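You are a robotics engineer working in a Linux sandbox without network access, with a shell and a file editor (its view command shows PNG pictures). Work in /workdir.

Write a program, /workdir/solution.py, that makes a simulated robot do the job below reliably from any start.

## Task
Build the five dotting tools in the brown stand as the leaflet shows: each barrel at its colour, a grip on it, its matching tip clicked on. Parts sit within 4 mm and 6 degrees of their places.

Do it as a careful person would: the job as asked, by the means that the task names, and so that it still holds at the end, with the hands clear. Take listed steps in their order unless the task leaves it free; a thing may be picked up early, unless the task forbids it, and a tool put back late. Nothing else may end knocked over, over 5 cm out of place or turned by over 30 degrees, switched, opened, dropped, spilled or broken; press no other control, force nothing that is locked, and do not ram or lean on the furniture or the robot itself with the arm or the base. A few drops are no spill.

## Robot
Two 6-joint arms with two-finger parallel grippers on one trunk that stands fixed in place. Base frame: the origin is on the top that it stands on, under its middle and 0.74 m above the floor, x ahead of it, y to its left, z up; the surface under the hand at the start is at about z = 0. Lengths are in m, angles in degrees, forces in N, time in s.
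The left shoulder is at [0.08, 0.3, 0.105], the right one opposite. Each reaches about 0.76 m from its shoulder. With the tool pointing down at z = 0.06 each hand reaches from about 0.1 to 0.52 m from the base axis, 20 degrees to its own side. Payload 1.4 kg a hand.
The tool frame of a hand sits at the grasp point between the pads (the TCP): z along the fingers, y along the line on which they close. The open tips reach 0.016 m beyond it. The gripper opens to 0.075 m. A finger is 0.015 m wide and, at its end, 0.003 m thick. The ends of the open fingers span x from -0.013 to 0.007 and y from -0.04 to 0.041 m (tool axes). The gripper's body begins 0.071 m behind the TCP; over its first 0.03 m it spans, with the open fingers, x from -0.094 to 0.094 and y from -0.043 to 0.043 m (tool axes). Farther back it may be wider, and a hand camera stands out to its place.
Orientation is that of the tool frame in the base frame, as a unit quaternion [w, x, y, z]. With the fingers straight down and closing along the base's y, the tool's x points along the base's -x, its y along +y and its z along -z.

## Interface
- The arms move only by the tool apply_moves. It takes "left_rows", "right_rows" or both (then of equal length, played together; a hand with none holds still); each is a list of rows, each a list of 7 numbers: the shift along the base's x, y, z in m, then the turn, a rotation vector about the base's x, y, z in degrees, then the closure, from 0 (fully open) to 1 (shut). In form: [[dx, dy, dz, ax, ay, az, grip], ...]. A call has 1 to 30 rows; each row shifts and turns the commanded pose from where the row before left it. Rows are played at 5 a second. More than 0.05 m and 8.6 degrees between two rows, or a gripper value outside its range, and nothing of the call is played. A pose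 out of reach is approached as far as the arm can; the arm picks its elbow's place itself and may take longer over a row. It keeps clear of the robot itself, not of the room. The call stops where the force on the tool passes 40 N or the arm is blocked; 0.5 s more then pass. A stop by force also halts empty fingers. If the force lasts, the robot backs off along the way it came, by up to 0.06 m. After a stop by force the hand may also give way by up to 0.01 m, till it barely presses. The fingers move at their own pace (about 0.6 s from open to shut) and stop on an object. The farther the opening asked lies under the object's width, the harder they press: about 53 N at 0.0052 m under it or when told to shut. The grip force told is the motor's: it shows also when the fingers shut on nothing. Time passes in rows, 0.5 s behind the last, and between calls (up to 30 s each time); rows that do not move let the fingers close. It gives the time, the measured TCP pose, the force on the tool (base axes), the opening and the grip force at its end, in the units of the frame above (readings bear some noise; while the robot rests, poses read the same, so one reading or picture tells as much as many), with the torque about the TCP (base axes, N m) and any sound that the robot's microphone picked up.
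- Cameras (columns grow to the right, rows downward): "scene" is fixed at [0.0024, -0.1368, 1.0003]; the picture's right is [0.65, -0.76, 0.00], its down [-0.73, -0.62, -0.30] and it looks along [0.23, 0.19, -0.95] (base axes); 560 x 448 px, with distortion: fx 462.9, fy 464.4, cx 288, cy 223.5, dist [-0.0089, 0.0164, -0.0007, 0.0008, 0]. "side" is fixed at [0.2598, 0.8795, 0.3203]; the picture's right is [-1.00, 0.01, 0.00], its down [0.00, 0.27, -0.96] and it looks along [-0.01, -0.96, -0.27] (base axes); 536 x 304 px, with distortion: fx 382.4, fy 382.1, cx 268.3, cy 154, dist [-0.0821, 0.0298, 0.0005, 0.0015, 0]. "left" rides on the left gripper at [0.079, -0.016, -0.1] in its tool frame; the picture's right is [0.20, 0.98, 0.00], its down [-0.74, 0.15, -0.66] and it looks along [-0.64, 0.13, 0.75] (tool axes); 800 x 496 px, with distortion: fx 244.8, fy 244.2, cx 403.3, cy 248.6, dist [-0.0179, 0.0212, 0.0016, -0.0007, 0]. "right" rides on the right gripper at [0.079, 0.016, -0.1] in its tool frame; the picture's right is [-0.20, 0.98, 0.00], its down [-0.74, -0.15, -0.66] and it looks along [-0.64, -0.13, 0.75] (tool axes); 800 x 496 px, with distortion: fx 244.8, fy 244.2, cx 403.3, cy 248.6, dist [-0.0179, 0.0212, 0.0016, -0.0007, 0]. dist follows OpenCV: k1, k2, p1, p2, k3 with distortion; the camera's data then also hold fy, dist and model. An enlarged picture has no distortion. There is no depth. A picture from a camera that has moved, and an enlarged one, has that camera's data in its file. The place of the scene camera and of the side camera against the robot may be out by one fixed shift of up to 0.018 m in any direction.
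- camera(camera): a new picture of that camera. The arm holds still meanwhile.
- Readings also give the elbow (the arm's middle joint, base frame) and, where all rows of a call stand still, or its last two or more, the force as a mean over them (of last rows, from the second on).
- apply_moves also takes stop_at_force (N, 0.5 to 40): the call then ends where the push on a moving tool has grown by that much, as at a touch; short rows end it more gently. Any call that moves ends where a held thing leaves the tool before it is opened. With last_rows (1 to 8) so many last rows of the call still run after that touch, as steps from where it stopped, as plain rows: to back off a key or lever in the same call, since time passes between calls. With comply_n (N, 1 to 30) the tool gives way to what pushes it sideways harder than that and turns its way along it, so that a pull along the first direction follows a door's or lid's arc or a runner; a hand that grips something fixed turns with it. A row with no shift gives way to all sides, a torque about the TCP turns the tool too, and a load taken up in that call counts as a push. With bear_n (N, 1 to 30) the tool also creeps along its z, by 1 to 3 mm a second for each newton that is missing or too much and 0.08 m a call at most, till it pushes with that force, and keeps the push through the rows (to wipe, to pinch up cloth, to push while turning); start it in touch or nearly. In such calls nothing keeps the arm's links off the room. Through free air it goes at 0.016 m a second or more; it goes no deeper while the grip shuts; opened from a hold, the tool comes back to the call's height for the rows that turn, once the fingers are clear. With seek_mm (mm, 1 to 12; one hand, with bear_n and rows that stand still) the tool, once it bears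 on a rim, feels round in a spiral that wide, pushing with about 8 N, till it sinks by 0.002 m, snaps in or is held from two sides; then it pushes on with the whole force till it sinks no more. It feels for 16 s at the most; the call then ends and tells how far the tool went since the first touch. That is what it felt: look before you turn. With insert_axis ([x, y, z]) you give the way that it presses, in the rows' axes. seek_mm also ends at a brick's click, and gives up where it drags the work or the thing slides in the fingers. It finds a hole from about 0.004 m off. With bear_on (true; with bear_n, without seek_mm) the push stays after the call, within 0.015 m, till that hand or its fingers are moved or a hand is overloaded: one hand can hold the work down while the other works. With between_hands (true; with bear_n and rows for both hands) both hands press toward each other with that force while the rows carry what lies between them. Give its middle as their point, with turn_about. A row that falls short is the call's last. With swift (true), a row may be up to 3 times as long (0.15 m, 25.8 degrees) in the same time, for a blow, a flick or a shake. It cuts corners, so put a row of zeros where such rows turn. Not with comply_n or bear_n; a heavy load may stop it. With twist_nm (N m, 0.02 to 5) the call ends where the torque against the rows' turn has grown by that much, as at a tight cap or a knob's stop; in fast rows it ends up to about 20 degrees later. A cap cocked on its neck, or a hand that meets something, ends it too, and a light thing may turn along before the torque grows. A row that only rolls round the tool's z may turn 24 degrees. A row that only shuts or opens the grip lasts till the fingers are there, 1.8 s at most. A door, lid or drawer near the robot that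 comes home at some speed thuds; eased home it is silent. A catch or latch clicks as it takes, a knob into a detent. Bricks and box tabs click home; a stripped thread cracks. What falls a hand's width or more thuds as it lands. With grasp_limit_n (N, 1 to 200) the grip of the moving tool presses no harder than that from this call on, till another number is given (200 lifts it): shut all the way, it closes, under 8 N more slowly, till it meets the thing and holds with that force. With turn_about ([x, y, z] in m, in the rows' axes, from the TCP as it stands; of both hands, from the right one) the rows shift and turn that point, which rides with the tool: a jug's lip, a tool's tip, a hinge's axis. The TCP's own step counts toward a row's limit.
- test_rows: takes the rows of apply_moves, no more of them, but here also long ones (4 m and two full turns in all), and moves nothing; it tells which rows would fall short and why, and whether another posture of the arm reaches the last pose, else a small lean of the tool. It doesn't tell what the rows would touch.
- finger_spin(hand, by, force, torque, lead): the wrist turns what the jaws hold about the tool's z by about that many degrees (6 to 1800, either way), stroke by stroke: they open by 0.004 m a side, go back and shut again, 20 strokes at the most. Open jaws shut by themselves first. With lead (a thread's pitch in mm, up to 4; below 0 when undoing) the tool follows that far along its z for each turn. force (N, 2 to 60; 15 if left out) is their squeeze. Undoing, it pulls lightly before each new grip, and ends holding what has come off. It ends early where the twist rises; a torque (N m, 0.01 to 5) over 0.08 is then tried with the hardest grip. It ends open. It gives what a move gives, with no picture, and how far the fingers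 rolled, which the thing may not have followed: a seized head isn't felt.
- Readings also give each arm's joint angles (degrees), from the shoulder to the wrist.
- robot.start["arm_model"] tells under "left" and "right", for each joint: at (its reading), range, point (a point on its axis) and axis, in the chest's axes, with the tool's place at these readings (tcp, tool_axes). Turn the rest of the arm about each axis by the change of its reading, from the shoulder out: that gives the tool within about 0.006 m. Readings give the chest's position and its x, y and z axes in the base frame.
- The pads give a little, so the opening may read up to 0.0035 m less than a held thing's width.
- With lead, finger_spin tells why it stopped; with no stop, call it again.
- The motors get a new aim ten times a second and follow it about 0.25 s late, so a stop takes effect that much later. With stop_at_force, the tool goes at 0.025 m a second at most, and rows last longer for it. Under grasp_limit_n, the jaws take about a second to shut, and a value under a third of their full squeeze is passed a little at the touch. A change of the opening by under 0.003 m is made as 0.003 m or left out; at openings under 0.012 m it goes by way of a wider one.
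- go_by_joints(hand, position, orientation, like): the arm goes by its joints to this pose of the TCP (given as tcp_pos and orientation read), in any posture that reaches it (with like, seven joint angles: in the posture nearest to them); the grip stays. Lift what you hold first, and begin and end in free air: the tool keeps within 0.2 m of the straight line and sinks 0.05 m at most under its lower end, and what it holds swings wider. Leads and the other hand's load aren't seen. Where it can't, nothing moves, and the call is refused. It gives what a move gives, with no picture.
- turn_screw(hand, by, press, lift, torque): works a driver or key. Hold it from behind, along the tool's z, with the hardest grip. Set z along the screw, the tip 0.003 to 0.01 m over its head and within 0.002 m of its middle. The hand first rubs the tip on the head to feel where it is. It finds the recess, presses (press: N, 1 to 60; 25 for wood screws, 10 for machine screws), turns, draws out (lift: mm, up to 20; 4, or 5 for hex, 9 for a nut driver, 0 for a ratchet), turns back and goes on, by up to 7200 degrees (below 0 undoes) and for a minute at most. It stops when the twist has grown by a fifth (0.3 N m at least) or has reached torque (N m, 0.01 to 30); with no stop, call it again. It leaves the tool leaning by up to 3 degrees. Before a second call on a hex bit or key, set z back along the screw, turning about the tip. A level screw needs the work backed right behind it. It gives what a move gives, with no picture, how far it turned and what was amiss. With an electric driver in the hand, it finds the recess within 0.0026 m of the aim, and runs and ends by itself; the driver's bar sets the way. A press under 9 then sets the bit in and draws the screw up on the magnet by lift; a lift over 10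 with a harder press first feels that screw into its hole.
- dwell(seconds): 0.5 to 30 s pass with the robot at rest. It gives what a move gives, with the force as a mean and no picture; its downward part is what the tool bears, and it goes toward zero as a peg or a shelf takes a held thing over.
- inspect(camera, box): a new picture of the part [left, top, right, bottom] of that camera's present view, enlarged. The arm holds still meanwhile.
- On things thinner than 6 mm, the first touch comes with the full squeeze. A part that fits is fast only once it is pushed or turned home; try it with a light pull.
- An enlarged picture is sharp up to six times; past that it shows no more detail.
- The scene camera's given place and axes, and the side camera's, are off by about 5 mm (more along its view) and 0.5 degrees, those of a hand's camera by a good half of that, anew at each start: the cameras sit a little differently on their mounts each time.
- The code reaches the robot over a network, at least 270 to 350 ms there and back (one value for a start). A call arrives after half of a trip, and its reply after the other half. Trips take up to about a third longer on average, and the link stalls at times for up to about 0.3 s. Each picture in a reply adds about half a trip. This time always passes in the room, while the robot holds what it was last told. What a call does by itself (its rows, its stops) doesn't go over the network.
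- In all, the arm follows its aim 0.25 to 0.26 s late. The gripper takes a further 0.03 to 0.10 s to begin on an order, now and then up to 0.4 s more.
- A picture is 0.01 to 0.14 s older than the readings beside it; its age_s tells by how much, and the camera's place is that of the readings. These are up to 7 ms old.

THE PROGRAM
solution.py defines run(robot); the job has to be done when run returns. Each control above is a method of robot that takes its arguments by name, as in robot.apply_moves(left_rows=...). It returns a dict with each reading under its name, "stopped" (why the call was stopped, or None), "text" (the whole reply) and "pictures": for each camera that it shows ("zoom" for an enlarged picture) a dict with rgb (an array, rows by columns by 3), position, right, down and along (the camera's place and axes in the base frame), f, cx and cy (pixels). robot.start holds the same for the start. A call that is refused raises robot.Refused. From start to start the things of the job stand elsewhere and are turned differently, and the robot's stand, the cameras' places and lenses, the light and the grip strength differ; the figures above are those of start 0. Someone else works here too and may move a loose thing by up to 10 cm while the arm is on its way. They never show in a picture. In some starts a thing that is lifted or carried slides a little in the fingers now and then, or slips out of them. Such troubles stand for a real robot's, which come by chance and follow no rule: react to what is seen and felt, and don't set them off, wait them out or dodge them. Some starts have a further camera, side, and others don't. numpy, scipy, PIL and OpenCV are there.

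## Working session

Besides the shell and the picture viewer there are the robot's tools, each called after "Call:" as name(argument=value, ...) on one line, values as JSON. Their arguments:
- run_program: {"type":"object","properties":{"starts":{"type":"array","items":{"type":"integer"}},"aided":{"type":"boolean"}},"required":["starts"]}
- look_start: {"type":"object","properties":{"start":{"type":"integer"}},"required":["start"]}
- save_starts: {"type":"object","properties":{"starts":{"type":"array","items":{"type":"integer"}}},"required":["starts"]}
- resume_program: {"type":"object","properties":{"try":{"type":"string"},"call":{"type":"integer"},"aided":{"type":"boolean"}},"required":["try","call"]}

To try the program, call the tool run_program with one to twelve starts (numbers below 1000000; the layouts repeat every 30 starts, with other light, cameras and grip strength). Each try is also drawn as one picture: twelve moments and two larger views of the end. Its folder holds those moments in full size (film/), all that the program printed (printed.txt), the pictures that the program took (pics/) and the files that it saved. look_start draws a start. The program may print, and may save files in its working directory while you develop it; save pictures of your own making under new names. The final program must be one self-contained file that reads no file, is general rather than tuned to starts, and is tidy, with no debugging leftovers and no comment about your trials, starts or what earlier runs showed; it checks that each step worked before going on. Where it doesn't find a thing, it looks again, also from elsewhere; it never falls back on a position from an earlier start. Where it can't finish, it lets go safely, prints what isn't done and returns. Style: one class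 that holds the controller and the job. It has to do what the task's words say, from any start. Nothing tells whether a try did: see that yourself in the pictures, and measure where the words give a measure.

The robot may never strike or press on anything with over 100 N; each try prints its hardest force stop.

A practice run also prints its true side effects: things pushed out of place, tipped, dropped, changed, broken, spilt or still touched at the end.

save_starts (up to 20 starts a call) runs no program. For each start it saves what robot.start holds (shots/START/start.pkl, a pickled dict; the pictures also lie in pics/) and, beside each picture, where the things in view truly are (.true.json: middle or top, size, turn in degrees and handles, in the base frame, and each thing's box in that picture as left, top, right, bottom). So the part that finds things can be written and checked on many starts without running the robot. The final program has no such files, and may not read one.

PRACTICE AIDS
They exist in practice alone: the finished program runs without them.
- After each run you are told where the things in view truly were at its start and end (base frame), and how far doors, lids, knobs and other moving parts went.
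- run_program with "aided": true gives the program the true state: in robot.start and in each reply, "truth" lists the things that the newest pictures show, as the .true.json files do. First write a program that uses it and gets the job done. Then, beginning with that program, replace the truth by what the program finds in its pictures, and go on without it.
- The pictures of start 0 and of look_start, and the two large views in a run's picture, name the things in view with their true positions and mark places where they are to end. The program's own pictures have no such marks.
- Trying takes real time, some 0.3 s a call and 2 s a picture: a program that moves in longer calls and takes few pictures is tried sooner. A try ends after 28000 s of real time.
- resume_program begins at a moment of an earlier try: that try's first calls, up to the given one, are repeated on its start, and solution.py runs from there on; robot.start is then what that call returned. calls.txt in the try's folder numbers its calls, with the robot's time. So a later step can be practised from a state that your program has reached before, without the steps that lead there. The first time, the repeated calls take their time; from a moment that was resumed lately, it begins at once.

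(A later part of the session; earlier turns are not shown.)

```bash
cd /workdir && cat src/80_job.py src/90_debug.py dev/r4.py; cat /tmp/ed.py
```

```text
    # ----- The job -----

    def survey(self):
        for spot in place(self.board, np.pad(SEARCH_SPOTS[:LAID_OUT_SPOTS], ((0, 0), (0, 1)))):
            self.scan(spot)

    def is_done(self, kind, colour):
        part = self.built(kind, colour)
        return bool(part) and part.height < SEAT_TOLERANCE and (part.clicked or kind != "tip")

    def advance(self, kind, colour):
        """Does the next step toward having the part of this kind on the tool of this colour."""
        holder = next((hand for hand, arm in self.arms.items() if arm.held), None)
        if holder:
            return self.seat_part(holder, colour)
        if self.built(kind, colour):
            return self.press_home(self.built(kind, colour))
        parts = self.search(kind, colour, self.last_seen)
        if not parts:
            raise RuntimeError(f"no {kind} for the {colour} tool was found")
        plans = [self.plan_take(part, colour) for part in parts]
        plans = plans if any(plans) else [self.plan_take(part) for part in parts]
        if not any(plans):
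            for part in parts:
                self.lose(part)
            raise RuntimeError(f"no hand can get at a {kind} for the {colour} tool")
        plan = min(filter(None, plans), key=lambda plan: plan.cost + 10 * max(0.85 - plan.part.quality, 0))
        if self.take(plan) and not plan.direct:
            self.lay_down(plan.hand, colour)

    def free_hands(self, colour):
        """Opens fingers that hold nothing or hold a part on its seat, and lifts the hands clear."""
        for hand, arm in self.arms.items():
            part = arm.held
            if part and (part.seat or not self.feels(hand, part)):
                arm.held, seat = None, self.seat_pose(part.kind, colour)
                if np.hypot(*within(seat, part.pose[:3, 3])[:2]) < 4 * MM:
                    part.seat, part.pose, part.height = colour, seat, np.inf
                else:
                    self.lose(part)
            if not arm.held and arm.closure == 1:
                self.set_opening(hand, open_width("grip"))
            if self.clearance(hand, self.joints(hand), self.opening(hand), floor=TRAVEL_FLOOR)[0] < 0:
                self.rise(hand, HOVER)

    def recover(self, colour, start_over):
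        """Frees the hands after a setback and looks for what went missing. To start over, lays the part down."""
        self.free_hands(colour)
        if self.seat_missing:
            self.seat_missing = False
            self.find_stand_again()
        if self.part_missing:
            self.part_missing = False
            self.scan(self.last_seen)
        for hand, arm in self.arms.items():
            if arm.held and start_over:
                self.lay_down(hand, colour)

    def build_in(self, kind, colour):
        """Works at one part of one tool till it is home or too much has gone wrong; the hands end empty."""
        self.poor_sights, self.caution, setbacks, troubled = [], 0, 0, False
        for step in range(MOST_STEPS + MOST_SETBACKS):
            giving_up = step >= MOST_STEPS or setbacks >= MOST_SETBACKS
            try:
                if troubled or giving_up:
                    self.recover(colour, start_over=giving_up or setbacks % 2 == 0)
                troubled = False
                if giving_up or self.is_done(kind, colour):
                    return
                self.advance(kind, colour)
            except (RuntimeError, self.robot.Refused) as setback:
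                self.complain(setback)
                setbacks, troubled = setbacks + 1, True
        raise RuntimeError(f"the hands could not be freed of the {kind} for the {colour} tool")

    def complain(self, setback):
        print(f"Setback: {setback}.")

    def shows(self, view, part):
        known = part.pose
        support = self.fit([view], [part], [spread(2 * MM, DEG)], 6 * MM)[0, 0]
        part.pose = known
        return support > 0.5

    def look_over_tools(self):
        """Looks at the row of tools from the front, and doubts each part that neither hand's picture bears out."""
        unseen = [part for part in self.parts if part.seat]
        for hand in self.arms:
            if not unseen:
                break
            points = np.vstack([place(part.pose, np.outer((0, PROFILES[part.kind][-1, 0]), UP)) for part in unseen])
            self.set_opening(hand, FULL_OPENING)
            goal = self.viewpoint(hand, points, lambda tools, eyes: 6 * np.abs(eyes[:, 1]) + 2 * eyes[:, 2] ** 2,
                                  (0.15, 0.24), skip=[self.stand, *unseen])
            if goal is not None:
                self.travel(hand, goal)
                view = self.photograph(hand, points, 20 * MM)
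                view.spread = FIXED
                unseen = [part for part in unseen if not self.shows(view, part)]
        for part in unseen:
            self.doubted(part)
            if not self.built("tip", part.seat) or part.kind == "tip":
                part.height = np.inf

    def doubted(self, part):
        pass

    def steps_left(self):
        """(kind, colour) of what is not done, in the leaflet's order."""
        from_right = list(self.stand.holes if self.stand else COLOURS)
        return [(kind, colour) for kind in PROFILES for colour in (from_right if kind == "barrel" else from_right[::-1])
                if not self.is_done(kind, colour)]

    def build(self):
        try:
            self.calibrate()
            self.survey()
            for _ in range(PASSES):
                for kind, colour in self.steps_left():
                    if next((step for step in self.steps_left() if step[1] == colour), None) == (kind, colour):
                        self.build_in(kind, colour)
                self.look_over_tools()
                if not self.steps_left():
                    break
        except (RuntimeError, self.robot.Refused) as trouble:
            print(f"Stopping: {trouble}.")
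        self.withdraw()
        for kind, colour in self.steps_left():
            print(f"Not done: the {colour} tool's {kind} is not in its place.")

    def withdraw(self):
        """Takes both hands, empty, away from the work."""
        for hand, arm in self.arms.items():
            try:
                if arm.held:
                    self.rise(hand, -part_points(arm.held)[:, 2].min(), step=5 * MM, stop_at_force=6)
                    self.let_go(hand)
                self.rest(hand)
            except (RuntimeError, self.robot.Refused) as trouble:
                print(f"The {hand} hand stays where it is: {trouble}.")


import json, pickle, time, traceback
np.set_printoptions(precision=2, suppress=True, linewidth=200)
LOG = open('notes.txt', 'w', buffering=1)
def note(*a): print(*a, file=LOG)
def tw(t): return f'{(t[:3]*1000).round(2)} {(t[3:]/DEG).round(2)}'
class Proxy:
    def __init__(s, r): s.r = r; s.start = r.start; s.Refused = r.Refused; s.n = 0; s.truth = {}
    def dr(s, h, r):
        q = np.roll(r[h + '_orientation'], -1); R = Rotation.from_quat(q); last = s.__dict__.get('R' + h, R); s.__dict__['R' + h] = R
        return np.degrees((R * last.inv()).as_rotvec()).round(1)
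    def __getattr__(s, name):
        def f(**k):
            r = getattr(s.r, name)(**k); s.n += 1
            if r.get('truth'): s.truth = r['truth']
            if name != 'inspect' and name != 'camera':
                h = 'left' if 'left_rows' in k else 'right'; rows = np.array(k.get(h + '_rows', [[0] * 7]))
                extra = {a: b for a, b in r.items() if a not in s.start and a not in ('stopped', 'text', 'pictures') and 'mean force' not in a and 'joints allow' not in a and b}
                note(f"  #{s.n} t={r.get('t')} {h[0]} n={len(rows)} d={(rows[:,:3].sum(0)*1000).round(1)} w={rows[:,3:6].sum(0).round(1)} g={rows[-1,6]:.2f}", {a: b for a, b in k.items() if 'rows' not in a} or '',
                     'p', (np.array(r[h + '_tcp_pos']) * 1000).round(1), 'dr', s.dr(h, r), 'F', r[h + '_wrist_force'], 'o', r[h + '_opening'], r[h + '_grip_force'], (r['stopped'] or '')[:90], extra or '', ' '.join('NOTE ' + l for l in r['text'].split('\n') if l and ':' not in l))
            return r
        return f
class Debug(DottingToolBuilder):
    count = 0
    quiet = False
    def make_view(self, hand, picture):
        v = super().make_view(hand, picture); v.n = getattr(self.robot, 'n', 0); return v
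    def fit(self, views, bodies, spreads, reach):
        before = [t.pose.copy() for t in [*views, *bodies]]; t0 = time.process_time()
        s = super().fit(views, bodies, spreads, reach)
        if self.quiet: return s
        self.count += 1
        note(f'    fit{self.count} pics', [v.n for v in views], [b.kind for b in bodies], 'support', s.round(2).tolist(), ' | '.join(tw(twist_between(a, t.pose)) for a, t, sp in zip(before, [*views, *bodies], [v.spread for v in views] + spreads) if sp.max() > 1e-11), f'{time.process_time()-t0:.1f}s')
        ims = []
        for v in views:
            o = np.ascontiguousarray(v.rgb[:, :, ::-1].astype('uint8'))
            for body in bodies:
                for e in self.edges(v, body):
                    for p in e.pixels: cv2.circle(o, tuple((p * 8).astype(int).tolist()), 8, (0, 255, 255) if e.look != 'dark' else (255, 0, 255), -1, cv2.LINE_AA, 3)
            ims.append(cv2.resize(o, (800, 496)))
        cv2.imwrite(f'fit{self.count:03d}.jpg', np.hstack(ims[:3]), [cv2.IMWRITE_JPEG_QUALITY, 85])
        return s
    def detect(self, view):
        self.quiet = True; super().detect(view); self.quiet = False
        note('  detect pic', view.n, ' '.join(f'{p.colour[:2]}{p.kind[0]}:{p.quality:.2f}' for p in self.parts if self.is_loose(p)))
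    def report(self, seat, part, support):
        note('  >> off', within(seat, part.pose[:3, 3]) * 1000, 'tilt', (part.pose[:3, 2] @ seat[:3, :3])[:2] / DEG, 'seat', seat[:3, 3] * 1000, seat[:2, 2] / DEG, 'sup', support.round(2).tolist(), 'sd', np.sqrt(np.diag(part.doubt))[:3] * 1000)
    def take(self, plan):
        note('TAKE', plan.hand, plan.part.colour, plan.part.kind, middle(plan.part) * 1000, plan.part.pose[:3, 2], 'cost', round(plan.cost, 2), 'grasp pitch', round(np.degrees(np.arccos(-plan.grasp[2, 2]))), 'direct' if plan.direct else 'STAGED')
        if not super().take(plan): note('  REPLAN'); return False
        g = np.linalg.inv(self.arms[plan.hand].in_hand); e = place(g, FINGER_END * UP); z = g[:3, 2]; t = -(e[:2] @ z[:2]) / (z[:2] @ z[:2] + 1e-9); e2 = place(plan.grasp, FINGER_END * UP); z2 = plan.grasp[:3, 2]; t2 = -(e2[:2] @ z2[:2]) / (z2[:2] @ z2[:2] + 1e-9)
        note(f'  in hand: pitch {np.degrees(np.arccos(-z[2])):.1f} depth {-t*1000:.1f} ({-t2*1000:.1f}) height {(e+t*z)[2]*1000:.1f} ({(e2+t2*z2)[2]*1000:.1f})'); return True
    def advance(self, kind, colour):
        note('ADVANCE', kind, colour, 'call', self.robot.n); self.dump(f'st{self.robot.n}'); super().advance(kind, colour)
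    def complain(self, setback):
        note('SETBACK', self.robot.n, setback)
    def doubted(self, part):
        note('DOUBTED', part.kind, part.seat)
    def dump(self, name):
        d = {k: v for k, v in self.__dict__.items() if k != 'robot'}
        d['readings'] = {k: v for k, v in self.readings.items() if k != 'pictures'}; d['n'] = self.robot.n
        pickle.dump(d, open(name + '.pkl', 'wb'))
def resumed(robot, blob):
    import base64
    b = Debug.__new__(Debug); b.part_missing = b.seat_missing = False; b.__dict__.update(pickle.loads(base64.b64decode(blob))); [a.__dict__.setdefault("skew", np.eye(4)) for a in b.arms.values()]; b.robot = Proxy(robot); b.robot.n = b.n
    for p in b.parts: p.__dict__.setdefault('clicked', getattr(p, 'pressed', False))
    return b
def verdict(b):
    """Logs the truth (aided runs only)."""
    things = {}
    for cam in ('scene', 'left', 'right'):
        t = b.robot.camera(camera=cam).get('truth') or []
        t = t['things'] if isinstance(t, dict) else t
        for x in t: things[(x['name'], tuple(x['centre']))] = x
    for x in sorted(things.values(), key=lambda x: (-round(x['centre'][1] / 0.02), x['centre'][2])):
        note('TRUE', x['name'], x['centre'], 'tilt', x.get('tilt'), 'z', x.get('foot_top_z'))
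def run(robot):
    b = Debug(Proxy(robot))
    cal = b.calibrate
    def quiet():
        b.quiet = True; cal(); b.quiet = False; del b.__dict__['calibrate']
    b.calibrate = quiet
    t0 = time.process_time()
    try:
        b.build()
    except Exception: note(traceback.format_exc()); print(traceback.format_exc())
    note('END cpu', time.process_time() - t0, 'heights', ' '.join(f'{p.seat[:2]}{p.kind[0]}:{p.height*1000:.1f}' for p in b.parts if p.seat))
    if robot.start.get('truth'): verdict(b)
def sub(p, a, b):
    s=open(p).read(); assert a in s, (p, a); open(p,'w').write(s.replace(a,b))
def cut(p, a, b, new):
    s=open(p).read(); i=s.index(a); j=s.index(b,i) if b else len(s); open(p,'w').write(s[:i]+new+s[j:])
H,A,V,M,C,P,L,D,J,G=('/workdir/src/'+n+'.py' for n in '00_head 10_arm 20_vision 30_motion 40_calibrate 50_parts 60_plan 70_handle 80_job 90_debug'.split())
```

```bash
cd /workdir && cp -r src /tmp/src_bak6 && for s in 8 10 12 19 22 28; do echo "== $s"; grep -n "SETBACK\|DOUBTED\|END\|REPLAN\|STAGED\|NOTE" runs/024_start$s/notes.txt | cut -c1-260; done; cat dev/w2.py; cat res.sh
```

```text
== 8
376:TAKE right red tip [ 161.47 -323.9    15.32] [-0.63 -0.74 -0.23] cost 0.96 grasp pitch 103 STAGED
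475:SETBACK 439 the tip and its seat on the yellow tool were not made out
713:END cpu 119.851091821 heights pub:0.1 blb:0.0 grb:0.2 yeb:0.1 reb:0.0 reg:-0.1 yeg:-0.1 grg:-0.2 blg:-0.2 pug:-0.3 ret:-1.2 yet:-1.3 grt:-1.7 blt:-0.4 put:-1.4
== 10
509:SETBACK 471 the tip is not on the green tool
525:SETBACK 484 the green tip is not where it was
570:SETBACK 527 no tip for the green tool was found
581:  REPLAN
593:SETBACK 544 the green tip is not where it was
611:SETBACK 559 the green tip is not where it was
617:TAKE right blue tip [ 205.21 -199.54   15.43] [-0.65 -0.73 -0.22] cost 0.52 grasp pitch 103 STAGED
652:SETBACK 592 the tip and its seat on the blue tool were not made out
698:TAKE right purple tip [ 162.45 -248.88   15.32] [-0.94  0.2  -0.27] cost 0.11 grasp pitch 90 STAGED
787:SETBACK 701 the green tip is not where it was
833:SETBACK 745 no tip for the green tool was found
876:SETBACK 786 no tip for the green tool was found
918:SETBACK 826 no tip for the green tool was found
935:TAKE left green tip [410.09  89.44  15.38] [ 0.24  0.94 -0.24] cost 0.66 grasp pitch 103 STAGED
942:  REPLAN
944:SETBACK 847 no hand can get at a tip for the green tool
967:SETBACK 855 no hand can get at a tip for the green tool
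971:SETBACK 857 no hand can get at a tip for the green tool
974:SETBACK 858 no hand can get at a tip for the green tool
977:SETBACK 859 no hand can get at a tip for the green tool
980:SETBACK 860 no hand can get at a tip for the green tool
1003:END cpu 244.24433707999998 heights pub:0.5 blb:0.7 grb:-0.1 yeb:-0.0 reb:-0.1 reg:-0.1 yeg:-0.1 grg:-0.2 blg:-0.2 pug:-0.2 ret:-1.3 yet:-1.6 blt:-2.4 put:-1.5
== 12
397:TAKE right yellow tip [174.82 -73.26  15.47] [ 0.23 -0.95 -0.22] cost 0.09 grasp pitch 90 STAGED
465:SETBACK 427 no hand can get at a tip for the green tool
660:END cpu 110.94558492 heights pub:0.4 blb:0.1 grb:0.4 yeb:0.1 reb:-0.1 reg:-0.2 yeg:-0.1 grg:-0.1 blg:-0.1 pug:-0.1 ret:-1.0 yet:-0.6 grt:-1.3 blt:-1.7 put:-0.9
== 19
330:SETBACK 310 the left arm did not get there: None
433:TAKE right yellow tip [163.46   6.11  15.24] [ 0.51  0.82 -0.26] cost 0.53 grasp pitch 103 STAGED
505:TAKE right green tip [ 181.07 -205.7    15.39] [-0.77 -0.6  -0.19] cost 0.52 grasp pitch 103 STAGED
706:END cpu 108.037376828 heights pub:0.1 blb:0.0 grb:-0.2 yeb:-0.6 reb:-0.5 reg:-0.2 yeg:-0.1 grg:0.1 blg:-0.4 pug:-0.2 ret:-1.1 yet:-1.5 grt:1.1 blt:-0.7 put:-0.5
== 22
487:SETBACK 451 the fingers did not get hold of the green tip
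682:END cpu 106.606975579 heights pub:0.4 blb:-0.1 grb:-0.0 yeb:0.3 reb:-0.1 reg:-0.2 yeg:0.0 grg:-0.0 blg:0.0 pug:-0.2 ret:-1.5 yet:-1.1 grt:-1.6 blt:-1.3 put:-0.2
== 28
569:TAKE right blue tip [ 180.37 -246.96   15.63] [-0.9 -0.4 -0.2] cost 1.35 grasp pitch 118 STAGED
622:SETBACK 576 the tip is not on the blue tool
635:  REPLAN
645:SETBACK 593 the blue tip is not where it was
657:SETBACK 602 the blue tip is not where it was
673:  REPLAN
686:  REPLAN
688:TAKE right blue tip [146.86 -57.98  15.97] [-0.93 -0.1  -0.35] cost 0.56 grasp pitch 90 STAGED
722:SETBACK 653 the tip and its seat on the blue tool were not made out
866:END cpu 167.536940469 heights pub:0.3 blb:-0.2 grb:-0.4 yeb:-0.0 reb:-0.2 reg:-0.0 yeg:0.0 grg:-0.0 blg:-0.1 pug:-0.1 ret:-1.5 yet:-1.3 grt:-1.1 blt:-1.1 put:-1.6
# replays compare() on logged picture pairs: run:start:state:hand:colour:reach,call ...
import sys; __name__='x'
exec(open('/workdir/dev/c7.py').read())
run,st,name,hand,colour=sys.argv[1].split(':'); st=int(st); b=state(run,st,name); ims=[]
for a in b.arms.values(): a.skew=np.eye(4)
b.report=lambda seat,part,sup: print('  off',within(seat,part.pose[:3,3])*1000,'tilt',(part.pose[:3,2]@seat[:3,:3])[:2]/DEG,'seat',seat[:3,3]*1000,sup.round(2).tolist(),'sd',np.sqrt(np.diag(part.doubt))[:3]*1000)
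for a in sys.argv[2:]:
    if a=='/':
        for arm in b.arms.values(): arm.skew=np.eye(4)
        continue
    reach,call=map(int,a.split(',')); P={h:loadpic(picfile(f'{run}_start{st}',call+k)) for k,h in enumerate((hand,OTHER[hand]))}
    for h,p in P.items(): setread(b,h,b.read_camera(p)@np.linalg.inv(b.arms[h].read_mount))
    b.readings[OTHER[hand]+'_opening']=.075; arm=b.arms[hand]; arm.held.pose=b.tool_pose(hand)@arm.in_hand
    b.photograph=lambda h,*a: b.make_view(h,P[h])
    try: b.look_at_held(hand,colour,[reach*MM]); print(a,'ok',twist_between(np.eye(4),b.arms[OTHER[hand]].skew)/np.r_[[MM]*3,[DEG]*3])
    except RuntimeError: print(a,'FAIL')
#!/bin/bash
# res.sh state.pkl script.py : dev build that resumes from a pickled state
cd /workdir
python3 - "$1" > /tmp/blob.py <<'PY'
import sys,base64
print('BLOB = %r' % base64.b64encode(open(sys.argv[1],'rb').read()).decode())
PY
./build.sh src/90_debug.py /tmp/blob.py "$2"
```

```bash
cd /workdir && sed -n 455,500p runs/024_start8/notes.txt | cut -c1-250; echo ======; sed -n 318,340p runs/024_start19/notes.txt | cut -c1-250; echo =====;  sed -n 472,495p runs/024_start22/notes.txt | cut -c1-250
```

```text
  #422 t=617.9 r n=3 d=[  3.9   1.3 -20.5] w=[-0.2  0.  -3.4] g=0.65 {'stop_at_force': 12} p [ 195.9 -217.1   27.3] dr [-0.2 -0.  -2.7] F [-3.5, 1.6, 7.6] o 0.026 0.5   
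  #423 t=619.0 r n=1 d=[-1.2  0.2 -1. ] w=[-0.   0.  -0.7] g=0.65 {'stop_at_force': 12} p [ 195.4 -216.9   27.3] dr [-0.3 -0.  -0.6] F [0.0, 0.3, 7.0] o 0.026 0.0   
  #424 t=620.2 r n=1 d=[0. 0. 0.] w=[0. 0. 0.] g=1.00  p [ 194.9 -217.1   26.5] dr [-0.4  0.2 -0.3] F [-0.3, 0.0, 3.9] o 0.013 50.8   
  #425 t=621.9 r n=4 d=[-0.3 -0.4 55.1] w=[ 0. -0.  0.] g=1.00  p [ 194.9 -216.8   81.2] dr [ 0.2 -0.3 -0. ] F [1.0, 0.2, -2.3] o 0.013 51.3   
    fit93 pics [426] ['tip'] support [[0.63]] [ 0.25 -0.23  0.12] [0.04 0.02 0.22] 0.1s
  in hand: pitch 91.2 depth 2.9 (3.0) height 10.5 (10.5)
ADVANCE tip yellow call 426
  #427 t=628.7 r n=22 d=[ 60.  210.2  82.7] w=[ 85.9 -63.9 -22. ] g=1.00  p [254.2  -8.1 162. ] dr [ 91.1 -53.1 -27.6] F [-0.7, -0.5, 2.6] o 0.013 51.5   
  #428 t=630.1 l n=1 d=[0. 0. 0.] w=[0. 0. 0.] g=0.00  p [254.3  56.4 200.1] dr [-0.1 -0.3 -0. ] F [-0.1, -0.1, -0.9] o 0.0748 0.0   
  #429 t=632.5 l n=7 d=[ 51.2  29.9 -28.8] w=[-13.5 -14.5  15.5] g=0.00  p [305.3  86.1 170.7] dr [-13.4 -14.6  15.3] F [0.9, -2.1, 2.3] o 0.0748 0.1   
    fit94 pics [430, 431] ['tip', 'barrel'] support [[0.64, 0.96], [0.97, 0.85]] [-0.16 -1.13  1.07] [ 0.02  0.1  -0.07] | [ 0.23 -0.43 -0.93] [ 0.02 -0.59 -0.05] | [-0.3   0.05  0.43] [ 0.28  0.52 -0.  ] 0.4s
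  >> off [-1.31 -1.47 22.36] tilt [-1.29  0.23] seat [269.91  -4.48 123.56] [ 0.56 -0.29] sup [[0.64, 0.96], [0.97, 0.85]] sd [0.53 0.22 0.36]
  #432 t=635.0 r n=1 d=[  1.5   1.6 -12.8] w=[0.2 1.3 0. ] g=1.00  p [256.2  -6.9 148.5] dr [ 0.2  1.2 -0.2] F [-1.6, -1.5, -0.2] o 0.013 50.5   
    fit95 pics [433, 434] ['tip', 'barrel'] support [[0.6, 0.81], [0.99, 0.51]] [0.08 0.41 0.52] [-0.22  0.11  0.04] | [0.49 0.18 0.71] [ 0.26 -0.23 -0.01] | [-1.04  0.19  0.75] [0.11 0.59 0.  ] 0.4s
  >> off [ 0.83  0.26 10.52] tilt [-0.45 -0.49] seat [270.01  -4.53 123.88] [ 0.62 -0.13] sup [[0.6, 0.81], [0.99, 0.51]] sd [0.5  0.19 0.36]
  #435 t=637.4 r n=1 d=[-0.8 -0.1 -0.9] w=[-0.5  0.5  0. ] g=1.00  p [255.2  -6.9 148. ] dr [-0.4  0.5  0.5] F [0.3, 0.5, -2.7] o 0.013 51.3   
    fit96 pics [436, 437] ['tip', 'barrel'] support [[0.5, 0.52], [0.97, 0.45]] [0.17 0.38 0.24] [-0.15  0.    0.04] | [ 0.48 -0.02  0.33] [ 0.   -0.02 -0.03] | [-1.08  0.65 -0.02] [0.1  0.61 0.  ] 0.4s
  >> off [ 0.08 -0.2  10.95] tilt [ 0.04 -0.1 ] seat [270.13  -4.08 123.11] [ 0.65 -0.11] sup [[0.5, 0.52], [0.97, 0.45]] sd [0.51 0.2  0.36]
    fit97 pics [438, 439] ['tip', 'barrel'] support [[0.57, 0.52], [0.93, 0.52]] [0.53 0.34 0.42] [-0.15  0.03  0.07] | [0.76 0.08 0.58] [ 0.02  0.15 -0.03] | [-0.73  0.76 -0.08] [0.11 0.6  0.  ] 0.4s
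  >> off [ 0.03 -0.2  11.27] tilt [ 0.23 -0.11] seat [270.45  -3.97 123.04] [ 0.64 -0.12] sup [[0.57, 0.52], [0.93, 0.52]] sd [0.59 0.24 0.42]
SETBACK 439 the tip and its seat on the yellow tool were not made out
  #440 t=641.8 r n=4 d=[-0.2 -0.6 55.7] w=[ 0.1 -0.  -0. ] g=1.00  p [256.2  -6.7 204.5] dr [-0.1 -0.   0.1] F [-0.2, 0.2, -2.0] o 0.013 51.3   
  #441 t=645.9 r n=15 d=[  75.8 -322.    19. ] w=[-26.8  48.2 -40.3] g=1.00  p [ 330.7 -327.1  224.9] dr [-16.4  57.1 -27.3] F [0.1, -0.1, -0.6] o 0.013 51.3   
  #442 t=651.7 l n=24 d=[-93.4 -60.6 -13.9] w=[ 108.3  -41.4 -106.5] g=0.00  p [210.9  25.1 157.7] dr [  84.7  -36.2 -127.3] F [-0.4, 2.2, -1.8] o 0.0748 0.1   
    fit98 pics [443] ['stand'] support [[1.0]] [ 0.19 -0.03  0.04] [ 0.03 -0.   -0.09] 0.3s
ADVANCE tip yellow call 443
  #444 t=659.0 l n=27 d=[120.4 303.9  65.3] w=[-68.2   3.2 173.5] g=0.00  p [331.9 329.1 222.4] dr [  72.1   -8.2 -158.2] F [-1.4, -0.4, -1.7] o 0.0748 0.1   
  #445 t=663.9 r n=19 d=[-77.  321.6 -62.3] w=[ 16.6 -53.8  34.2] g=1.00  p [256.4  -7.3 160.9] dr [ 16.2 -57.4  27.7] F [0.1, -1.2, 0.4] o 0.013 51.1   
  #446 t=668.0 l n=16 d=[ -58.2 -293.1  -13.7] w=[ -35.6  -15.9 -103.4] g=0.00  p [274.2  36.5 209.1] dr [ -31.5  -24.  -102.7] F [1.8, 0.2, 2.0] o 0.0748 0.1   
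    fit99 pics [447, 448] ['tip', 'barrel'] support [[0.68, 0.94], [0.97, 0.82]] [1.01 0.43 1.38] [-0.09  0.15  0.09] | [-0.21 -0.21 -0.21] [-0.52  0.25  0.  ] | [-0.14 -1.04  0.9 ] [ 0.2   0.66 -0.  ] 0.4s
  >> off [ 0.93 -0.46 22.21] tilt [-0.15  0.93] seat [269.71  -4.19 124.03] [ 0.69 -0.21] sup [[0.68, 0.94], [0.97, 0.82]] sd [0.36 0.17 0.24]
  #449 t=670.4 r n=1 d=[ -1.    0.5 -13. ] w=[ 0.9  0.2 -0. ] g=1.00  p [255.4  -7.7 149.1] dr [ 0.8 -0.2  0.1] F [-1.1, -0.5, 1.2] o 0.013 51.3   
    fit100 pics [450, 451] ['tip', 'barrel'] support [[0.63, 0.77], [0.94, 0.82]] [-0.23 -0.29  0.34] [ 0.07  0.16 -0.02] | [0.   0.02 0.05] [-0.23 -0.03  0.01] | [-1.83  0.53  1.25] [ 0.22  0.66 -0.  ] 0.4s
  >> off [ 0.74 -1.02 10.62] tilt [-0.38  0.33] seat [269.17  -4.08 124.38] [ 0.7  -0.23] sup [[0.63, 0.77], [0.94, 0.82]] sd [0.36 0.16 0.25]
  #452 t=673.0 r n=1 d=[-0.7  1.  -1.1] w=[0.3 0.4 0. ] g=1.00  p [254.5  -6.  147.4] dr [0.5 0.5 0. ] F [0.4, -0.2, 1.3] o 0.013 51.2   
    fit101 pics [453, 454] ['tip', 'barrel'] support [[0.7, 0.73], [0.87, 0.94]] [-0.09 -0.04 -0.12] [ 0.03  0.09 -0.  ] | [-0.04  0.08  0.03] [0.01 0.13 0.01] | [-1.35  0.72  0.84] [0.3  0.57 0.  ] 0.4s
  >> off [-0.03  0.69  9.33] tilt [ 0.31 -0.13] seat [268.96  -3.93 123.96] [ 0.61 -0.31] sup [[0.7, 0.73], [0.87, 0.94]] sd [0.52 0.21 0.38]
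  #455 t=675.4 r n=1 d=[-0.  -0.7  0.1] w=[-0.1 -0.3 -0. ] g=1.00  p [253.   -6.7 147. ] dr [-0.3  0.  -0.4] F [0.9, -1.7, -0.3] o 0.013 51.0   
    fit102 pics [456, 457] ['tip', 'barrel'] support [[0.69, 0.74], [0.93, 1.0]] [-0.46 -0.08 -0.04] [-0.03 -0.01 -0.05] | [-0.27  0.03 -0.19] [ 0.02 -0.08  0.01] | [-1.76  0.57  0.93] [ 0.32  0.7  -0.  ] 0.4s
  >> off [-1.38 -0.11  8.66] tilt [0.11 0.12] seat [268.56  -3.99 124.05] [ 0.74 -0.33] sup [[0.69, 0.74], [0.93, 1.0]] sd [0.51 0.21 0.37]
  #458 t=677.8 r n=1 d=[1.4 0.1 0.8] w=[ 0.1 -0.1 -0. ] g=1.00  p [254.2  -6.8 148.6] dr [ 0.1 -0.5 -0.1] F [-0.3, 0.3, 1.9] o 0.013 51.4   
    fit103 pics [459, 460] ['tip', 'barrel'] support [[0.65, 0.86], [0.89, 0.75]] [ 0.87 -0.31 -0.05] [ 0.06 -0.    0.08] | [ 0.2  -0.05 -0.19] [-0.13  0.11 -0.01] | [-0.38 -0.32  0.71] [ 0.24  0.77 -0.  ] 0.4s
  >> off [-1.06  0.54 10.37] tilt [-0.32  0.12] seat [269.68  -4.77 123.83] [ 0.81 -0.25] sup [[0.65, 0.86], [0.89, 0.75]] sd [0.5  0.2  0.36]
  #461 t=680.2 r n=1 d=[ 1.1 -0.6 -0.8] w=[ 0.1  0.3 -0. ] g=1.00  p [254.2  -7.1 148.2] dr [0.  0.5 0. ] F [-0.5, 0.8, -1.6] o 0.013 51.1   
    fit104 pics [462, 463] ['tip', 'barrel'] support [[0.66, 0.81], [0.92, 0.9]] [ 0.1  -0.14  0.1 ] [-0.03  0.02  0.01] | [-0.04  0.36  0.12] [ 0.11 -0.15  0.03] | [-1.21  0.84  0.84] [0.29 0.6  0.  ] 0.4s
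  >> off [-1.12  0.33  9.86] tilt [0.2  0.03] seat [269.65  -4.5  123.97] [ 0.63 -0.3 ] sup [[0.66, 0.81], [0.92, 0.9]] sd [0.51 0.2  0.36]
======
    fit65 pics [299, 300] ['grip', 'barrel'] support [[0.98, 0.81], [0.8, 0.89]] [ 0.    0.1  -0.11] [-0.02  0.03  0.01] | [-0.03 -0.1  -0.09] [-0.   -0.02  0.  ] | [-0.3   0.45 -0.17] [0.27 0.34 0.  ] 0.4s
  >> off [ 0.31 -0.12 33.59] tilt [-0.24  0.07] seat [267.14 110.68  92.44] [ 0.36 -0.27] sup [[0.98, 0.81], [0.8, 0.89]] sd [0.21 0.25 0.16]
  #301 t=452.3 r n=3 d=[  0.    0.1 -14. ] w=[ 0. -0. -0.] g=1.00 {'stop_at_force': 10} p [272.3  99.7 136.3] dr [0. 0. 0.] F [0.8, 1.8, 0.5] o 0.0129 52.2   
  #302 t=453.8 r n=3 d=[  0.    0.1 -14. ] w=[ 0. -0. -0.] g=1.00 {'stop_at_force': 10} p [272.6 100.6 122.4] dr [ 0.2 -0.1  0.1] F [0.7, 1.5, 0.9] o 0.0129 51.7   
  #303 t=455.1 r n=2 d=[ 0.   0.  -6.1] w=[-0. -0. -0.] g=1.00 {'stop_at_force': 10} p [272.2 100.3 116.3] dr [0. 0. 0.] F [1.0, 2.2, 1.0] o 0.0129 52.1   
  #304 t=456.4 r n=1 d=[0. 0. 0.] w=[0. 0. 0.] g=0.65  p [272.2 100.3 116.1] dr [0. 0. 0.] F [0.6, -0.1, 0.9] o 0.0258 0.0   
  #305 t=458.1 r n=4 d=[-0.1 -0.3 54.9] w=[-0.  0. -0.] g=0.65  p [272.9 100.  170.6] dr [ 0.2 -0.   0. ] F [-2.0, -1.9, -0.9] o 0.0258 0.1   
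    fit66 pics [306, 307] ['grip', 'barrel'] support [[0.66, 0.43], [0.65, 0.59]] [-1.42 -3.06  1.05] [-0.4   0.01 -0.29] | [1.16 2.22 2.27] [-0.12  0.38  0.  ] | [-3.42 -2.29  2.  ] [ 0.09  0.32 -0.  ] 0.4s
  >> off [4.02 4.77 0.16] tilt [ 0.09 -0.14] seat [264.36 108.09  94.61] [ 0.34 -0.09] sup [[0.66, 0.43], [0.65, 0.59]] sd [0.28 0.36 0.39]
    fit67 pics [308, 309] ['grip', 'barrel'] support [[0.51, 0.47], [0.62, 0.59]] [-1.22 -2.03  0.68] [-0.25 -0.05 -0.22] | [1.61 2.96 1.54] [-0.05  0.37  0.  ] | [-2.75 -1.42  1.33] [ 0.15  0.24 -0.  ] 0.5s
  >> off [3.91 4.72 0.08] tilt [ 0.16 -0.15] seat [264.92 108.88  93.94] [ 0.26 -0.15] sup [[0.51, 0.47], [0.62, 0.59]] sd [0.33 0.44 0.45]
  #310 t=467.6 l n=29 d=[ 6.1 36.4  8.5] w=[-20.9 -18.8  40.7] g=0.00  p [230.9 318.  373.2] dr [-44.8 -14.7  80.8] F [-0.2, 0.0, -1.8] o 0.0747 0.0  {'left hand out of reach, approached as far as the arm can': "row 21 (row 21: the arm can't take tha
SETBACK 310 the left arm did not get there: None
ADVANCE grip blue call 310
  #311 t=469.0 l n=1 d=[0. 0. 0.] w=[0. 0. 0.] g=0.65  p [230.8 318.6 373.3] dr [-0.1 -0.   0.2] F [-0.1, -0.1, 0.7] o 0.0256 0.0   
  #312 t=473.1 r n=16 d=[  58.3 -428.9   44.7] w=[ -0.3   0.9 -58.9] g=0.65  p [ 331.6 -328.8  215.7] dr [ -0.3   0.7 -58.8] F [-2.8, -0.1, -2.3] o 0.0258 0.2   
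  #313 t=476.8 l n=14 d=[  18.8 -197.7 -197.9] w=[ 39.1  65.5 -62.4] g=0.65  p [250.  122.9 174.7] dr [ 44.9  67.6 -54.7] F [-0.7, 1.2, -0.7] o 0.0256 0.0   
  #314 t=478.2 r n=1 d=[0. 0. 0.] w=[0. 0. 0.] g=0.00  p [ 330.9 -329.6  216. ] dr [ 0.2  0.4 -0.2] F [-0.4, 1.4, -0.9] o 0.075 0.0   
  #315 t=482.0 r n=13 d=[-66.9 319.5 -57.7] w=[  5.2 -38.2  24.3] g=0.00  p [264.   -9.7 158.3] dr [  4.5 -40.7  19.4] F [-0.1, -0.7, 1.3] o 0.075 0.0   
    fit68 pics [316, 317] ['grip', 'barrel'] support [[0.88, 0.98], [0.77, 0.99]] [-0.19 -1.56  0.17] [-0.24 -0.15 -0.1 ] | [-0.07 -0.79 -0.43] [-0.57  0.09  0.  ] | [-0.43 -0.86 -0.21] [-0.33 -0.    0.  ] 0.4s
  >> off [ 0.28 -0.26 -0.35] tilt [ 0.12 -0.12] seat [266.93 110.07  92.4 ] [0.02 0.33] sup [[0.88, 0.98], [0.77, 0.99]] sd [0.29 0.19 0.29]
ADVANCE grip purple call 317
TAKE right white grip [ 297.07 -148.91   23.66] [0.01 0.   1.  ] cost 0.01 grasp pitch 30 direct
=====
  #439 t=649.4 l n=1 d=[ 1.2 -0.7  6.2] w=[-0.4 -0.6  0. ] g=1.00  p [317.7 151.7 145.6] dr [-0.1  0.1  0.1] F [-3.2, 1.2, 0.4] o 0.0128 52.6   
  #440 t=650.6 l n=1 d=[0. 0. 0.] w=[0. 0. 0.] g=0.65  p [317.2 151.4 145.6] dr [ 0.1 -0.  -0.1] F [0.3, -0.7, 0.3] o 0.0256 0.0   
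  #441 t=652.6 l n=6 d=[-15.7   9.9  54.1] w=[-12.3 -18.6  -0.2] g=0.65  p [301.3 162.  199.2] dr [-12.2 -18.3   0. ] F [0.9, -1.0, -0.1] o 0.0256 0.0   
    fit97 pics [442, 443] ['tip', 'barrel'] support [[0.98, 1.0], [1.0, 1.0]] [-0.04 -1.38 -0.34] [ 0.01  0.08 -0.04] | [-0.56 -0.58 -1.23] [ 0.41  0.09 -0.  ] | [ 0.04 -0.2   0.  ] [-0.03  0.07  0.  ] 0.4s
  >> off [ 0.24 -0.03 -1.09] tilt [ 0.05 -0.54] seat [317.98 152.61 123.12] [0.12 0.03] sup [[0.98, 1.0], [1.0, 1.0]] sd [0.48 0.23 0.45]
ADVANCE tip green call 443
TAKE right green tip [ 178.62 -236.46    6.42] [ 0.46 -0.87 -0.18] cost 1.4 grasp pitch 92 direct
  #444 t=656.0 r n=1 d=[0. 0. 0.] w=[0. 0. 0.] g=0.65  p [348.1  64.6 168.6] dr [0. 0. 0.] F [-0.2, -0.3, 0.2] o 0.026 0.0   
  #445 t=661.2 r n=21 d=[-168.1 -301.7  -94.7] w=[  0.2  97.6 -94. ] g=0.65  p [ 179.8 -236.9   73.7] dr [  4.1  97.3 -93.8] F [-0.3, 0.1, 0.7] o 0.026 0.0   
  detect pic 446 grt:1.00 put:0.89 blt:0.80
  #447 t=664.5 r n=3 d=[  0.5  -0.2 -34.9] w=[ 0.1  0.2 -0.3] g=0.65 {'stop_at_force': 15} p [ 179.8 -237.5   39.2] dr [ 0.1  0.1 -0.3] F [0.8, 0.5, 2.2] o 0.026 0.0   
    fit98 pics [448] ['tip'] support [[0.76]] [ 2.69 -0.38 -1.42] [2.04 1.07 0.18] 0.1s
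  #449 t=667.0 r n=3 d=[  3.4  -0.6 -22.7] w=[2.  1.2 0.3] g=0.65 {'stop_at_force': 12} p [ 180.8 -237.7   25.9] dr [1.5 0.9 0.1] F [1.4, -0.5, 0.5] o 0.026 0.1 stopped in row 3 (right hand): the force on the tool changed by as much as was asked; the
  #450 t=668.2 r n=2 d=[ 2.4 -0.4 -9.4] w=[0.5 0.3 0.2] g=0.65 {'stop_at_force': 12} p [ 180.  -237.2   25.8] dr [0.2 0.5 0.2] F [-0.7, -1.2, 0.7] o 0.026 0.2 stopped in row 2 (right hand): the force on the tool changed by as much as was asked; the  
  #451 t=669.5 r n=1 d=[0. 0. 0.] w=[0. 0. 0.] g=1.00  p [ 182.  -234.8   29.1] dr [ 1.2 -0.6 -0.1] F [0.3, -0.3, 8.8] o 0.0 39.6   
SETBACK 451 the fingers did not get hold of the green tip
  #452 t=670.7 r n=1 d=[0. 0. 0.] w=[0. 0. 0.] g=0.65  p [ 181.6 -236.6   27.4] dr [-0.7  0.2  0.1] F [0.6, -0.3, 0.9] o 0.026 0.0   
  #453 t=672.3 r n=4 d=[-0.5 -0.  55.1] w=[-0. -0. -0.] g=0.65  p [ 181.2 -236.8   81. ] dr [-0.2 -0.  -0.1] F [0.0, 0.5, -1.2] o 0.026 0.0   
  #454 t=673.8 r n=1 d=[0. 0. 0.] w=[0. 0. 0.] g=0.00  p [ 181.4 -237.1   80.8] dr [-0.2 -0.1  0.1] F [0.5, 0.0, -0.6] o 0.0748 0.0   
  #455 t=676.6 r n=10 d=[33.8 13.1 19. ] w=[ 2.3 11.9 68.6] g=0.00  p [ 215.  -224.1   99.3] dr [ 3.  10.5 68.4] F [-1.6, -1.6, -0.7] o 0.0748 0.0   
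  detect pic 456 grt:0.94 put:0.97 blt:0.80
ADVANCE tip green call 456
TAKE right green tip [ 181.64 -237.      6.42] [ 0.48 -0.86 -0.18] cost 3.0 grasp pitch 92 direct
  #457 t=679.7 r n=1 d=[0. 0. 0.] w=[0. 0. 0.] g=0.65  p [ 215.6 -224.    99.8] dr [-0.3  0.1  0.1] F [-1.1, -0.6, -0.7] o 0.0256 0.0   
```

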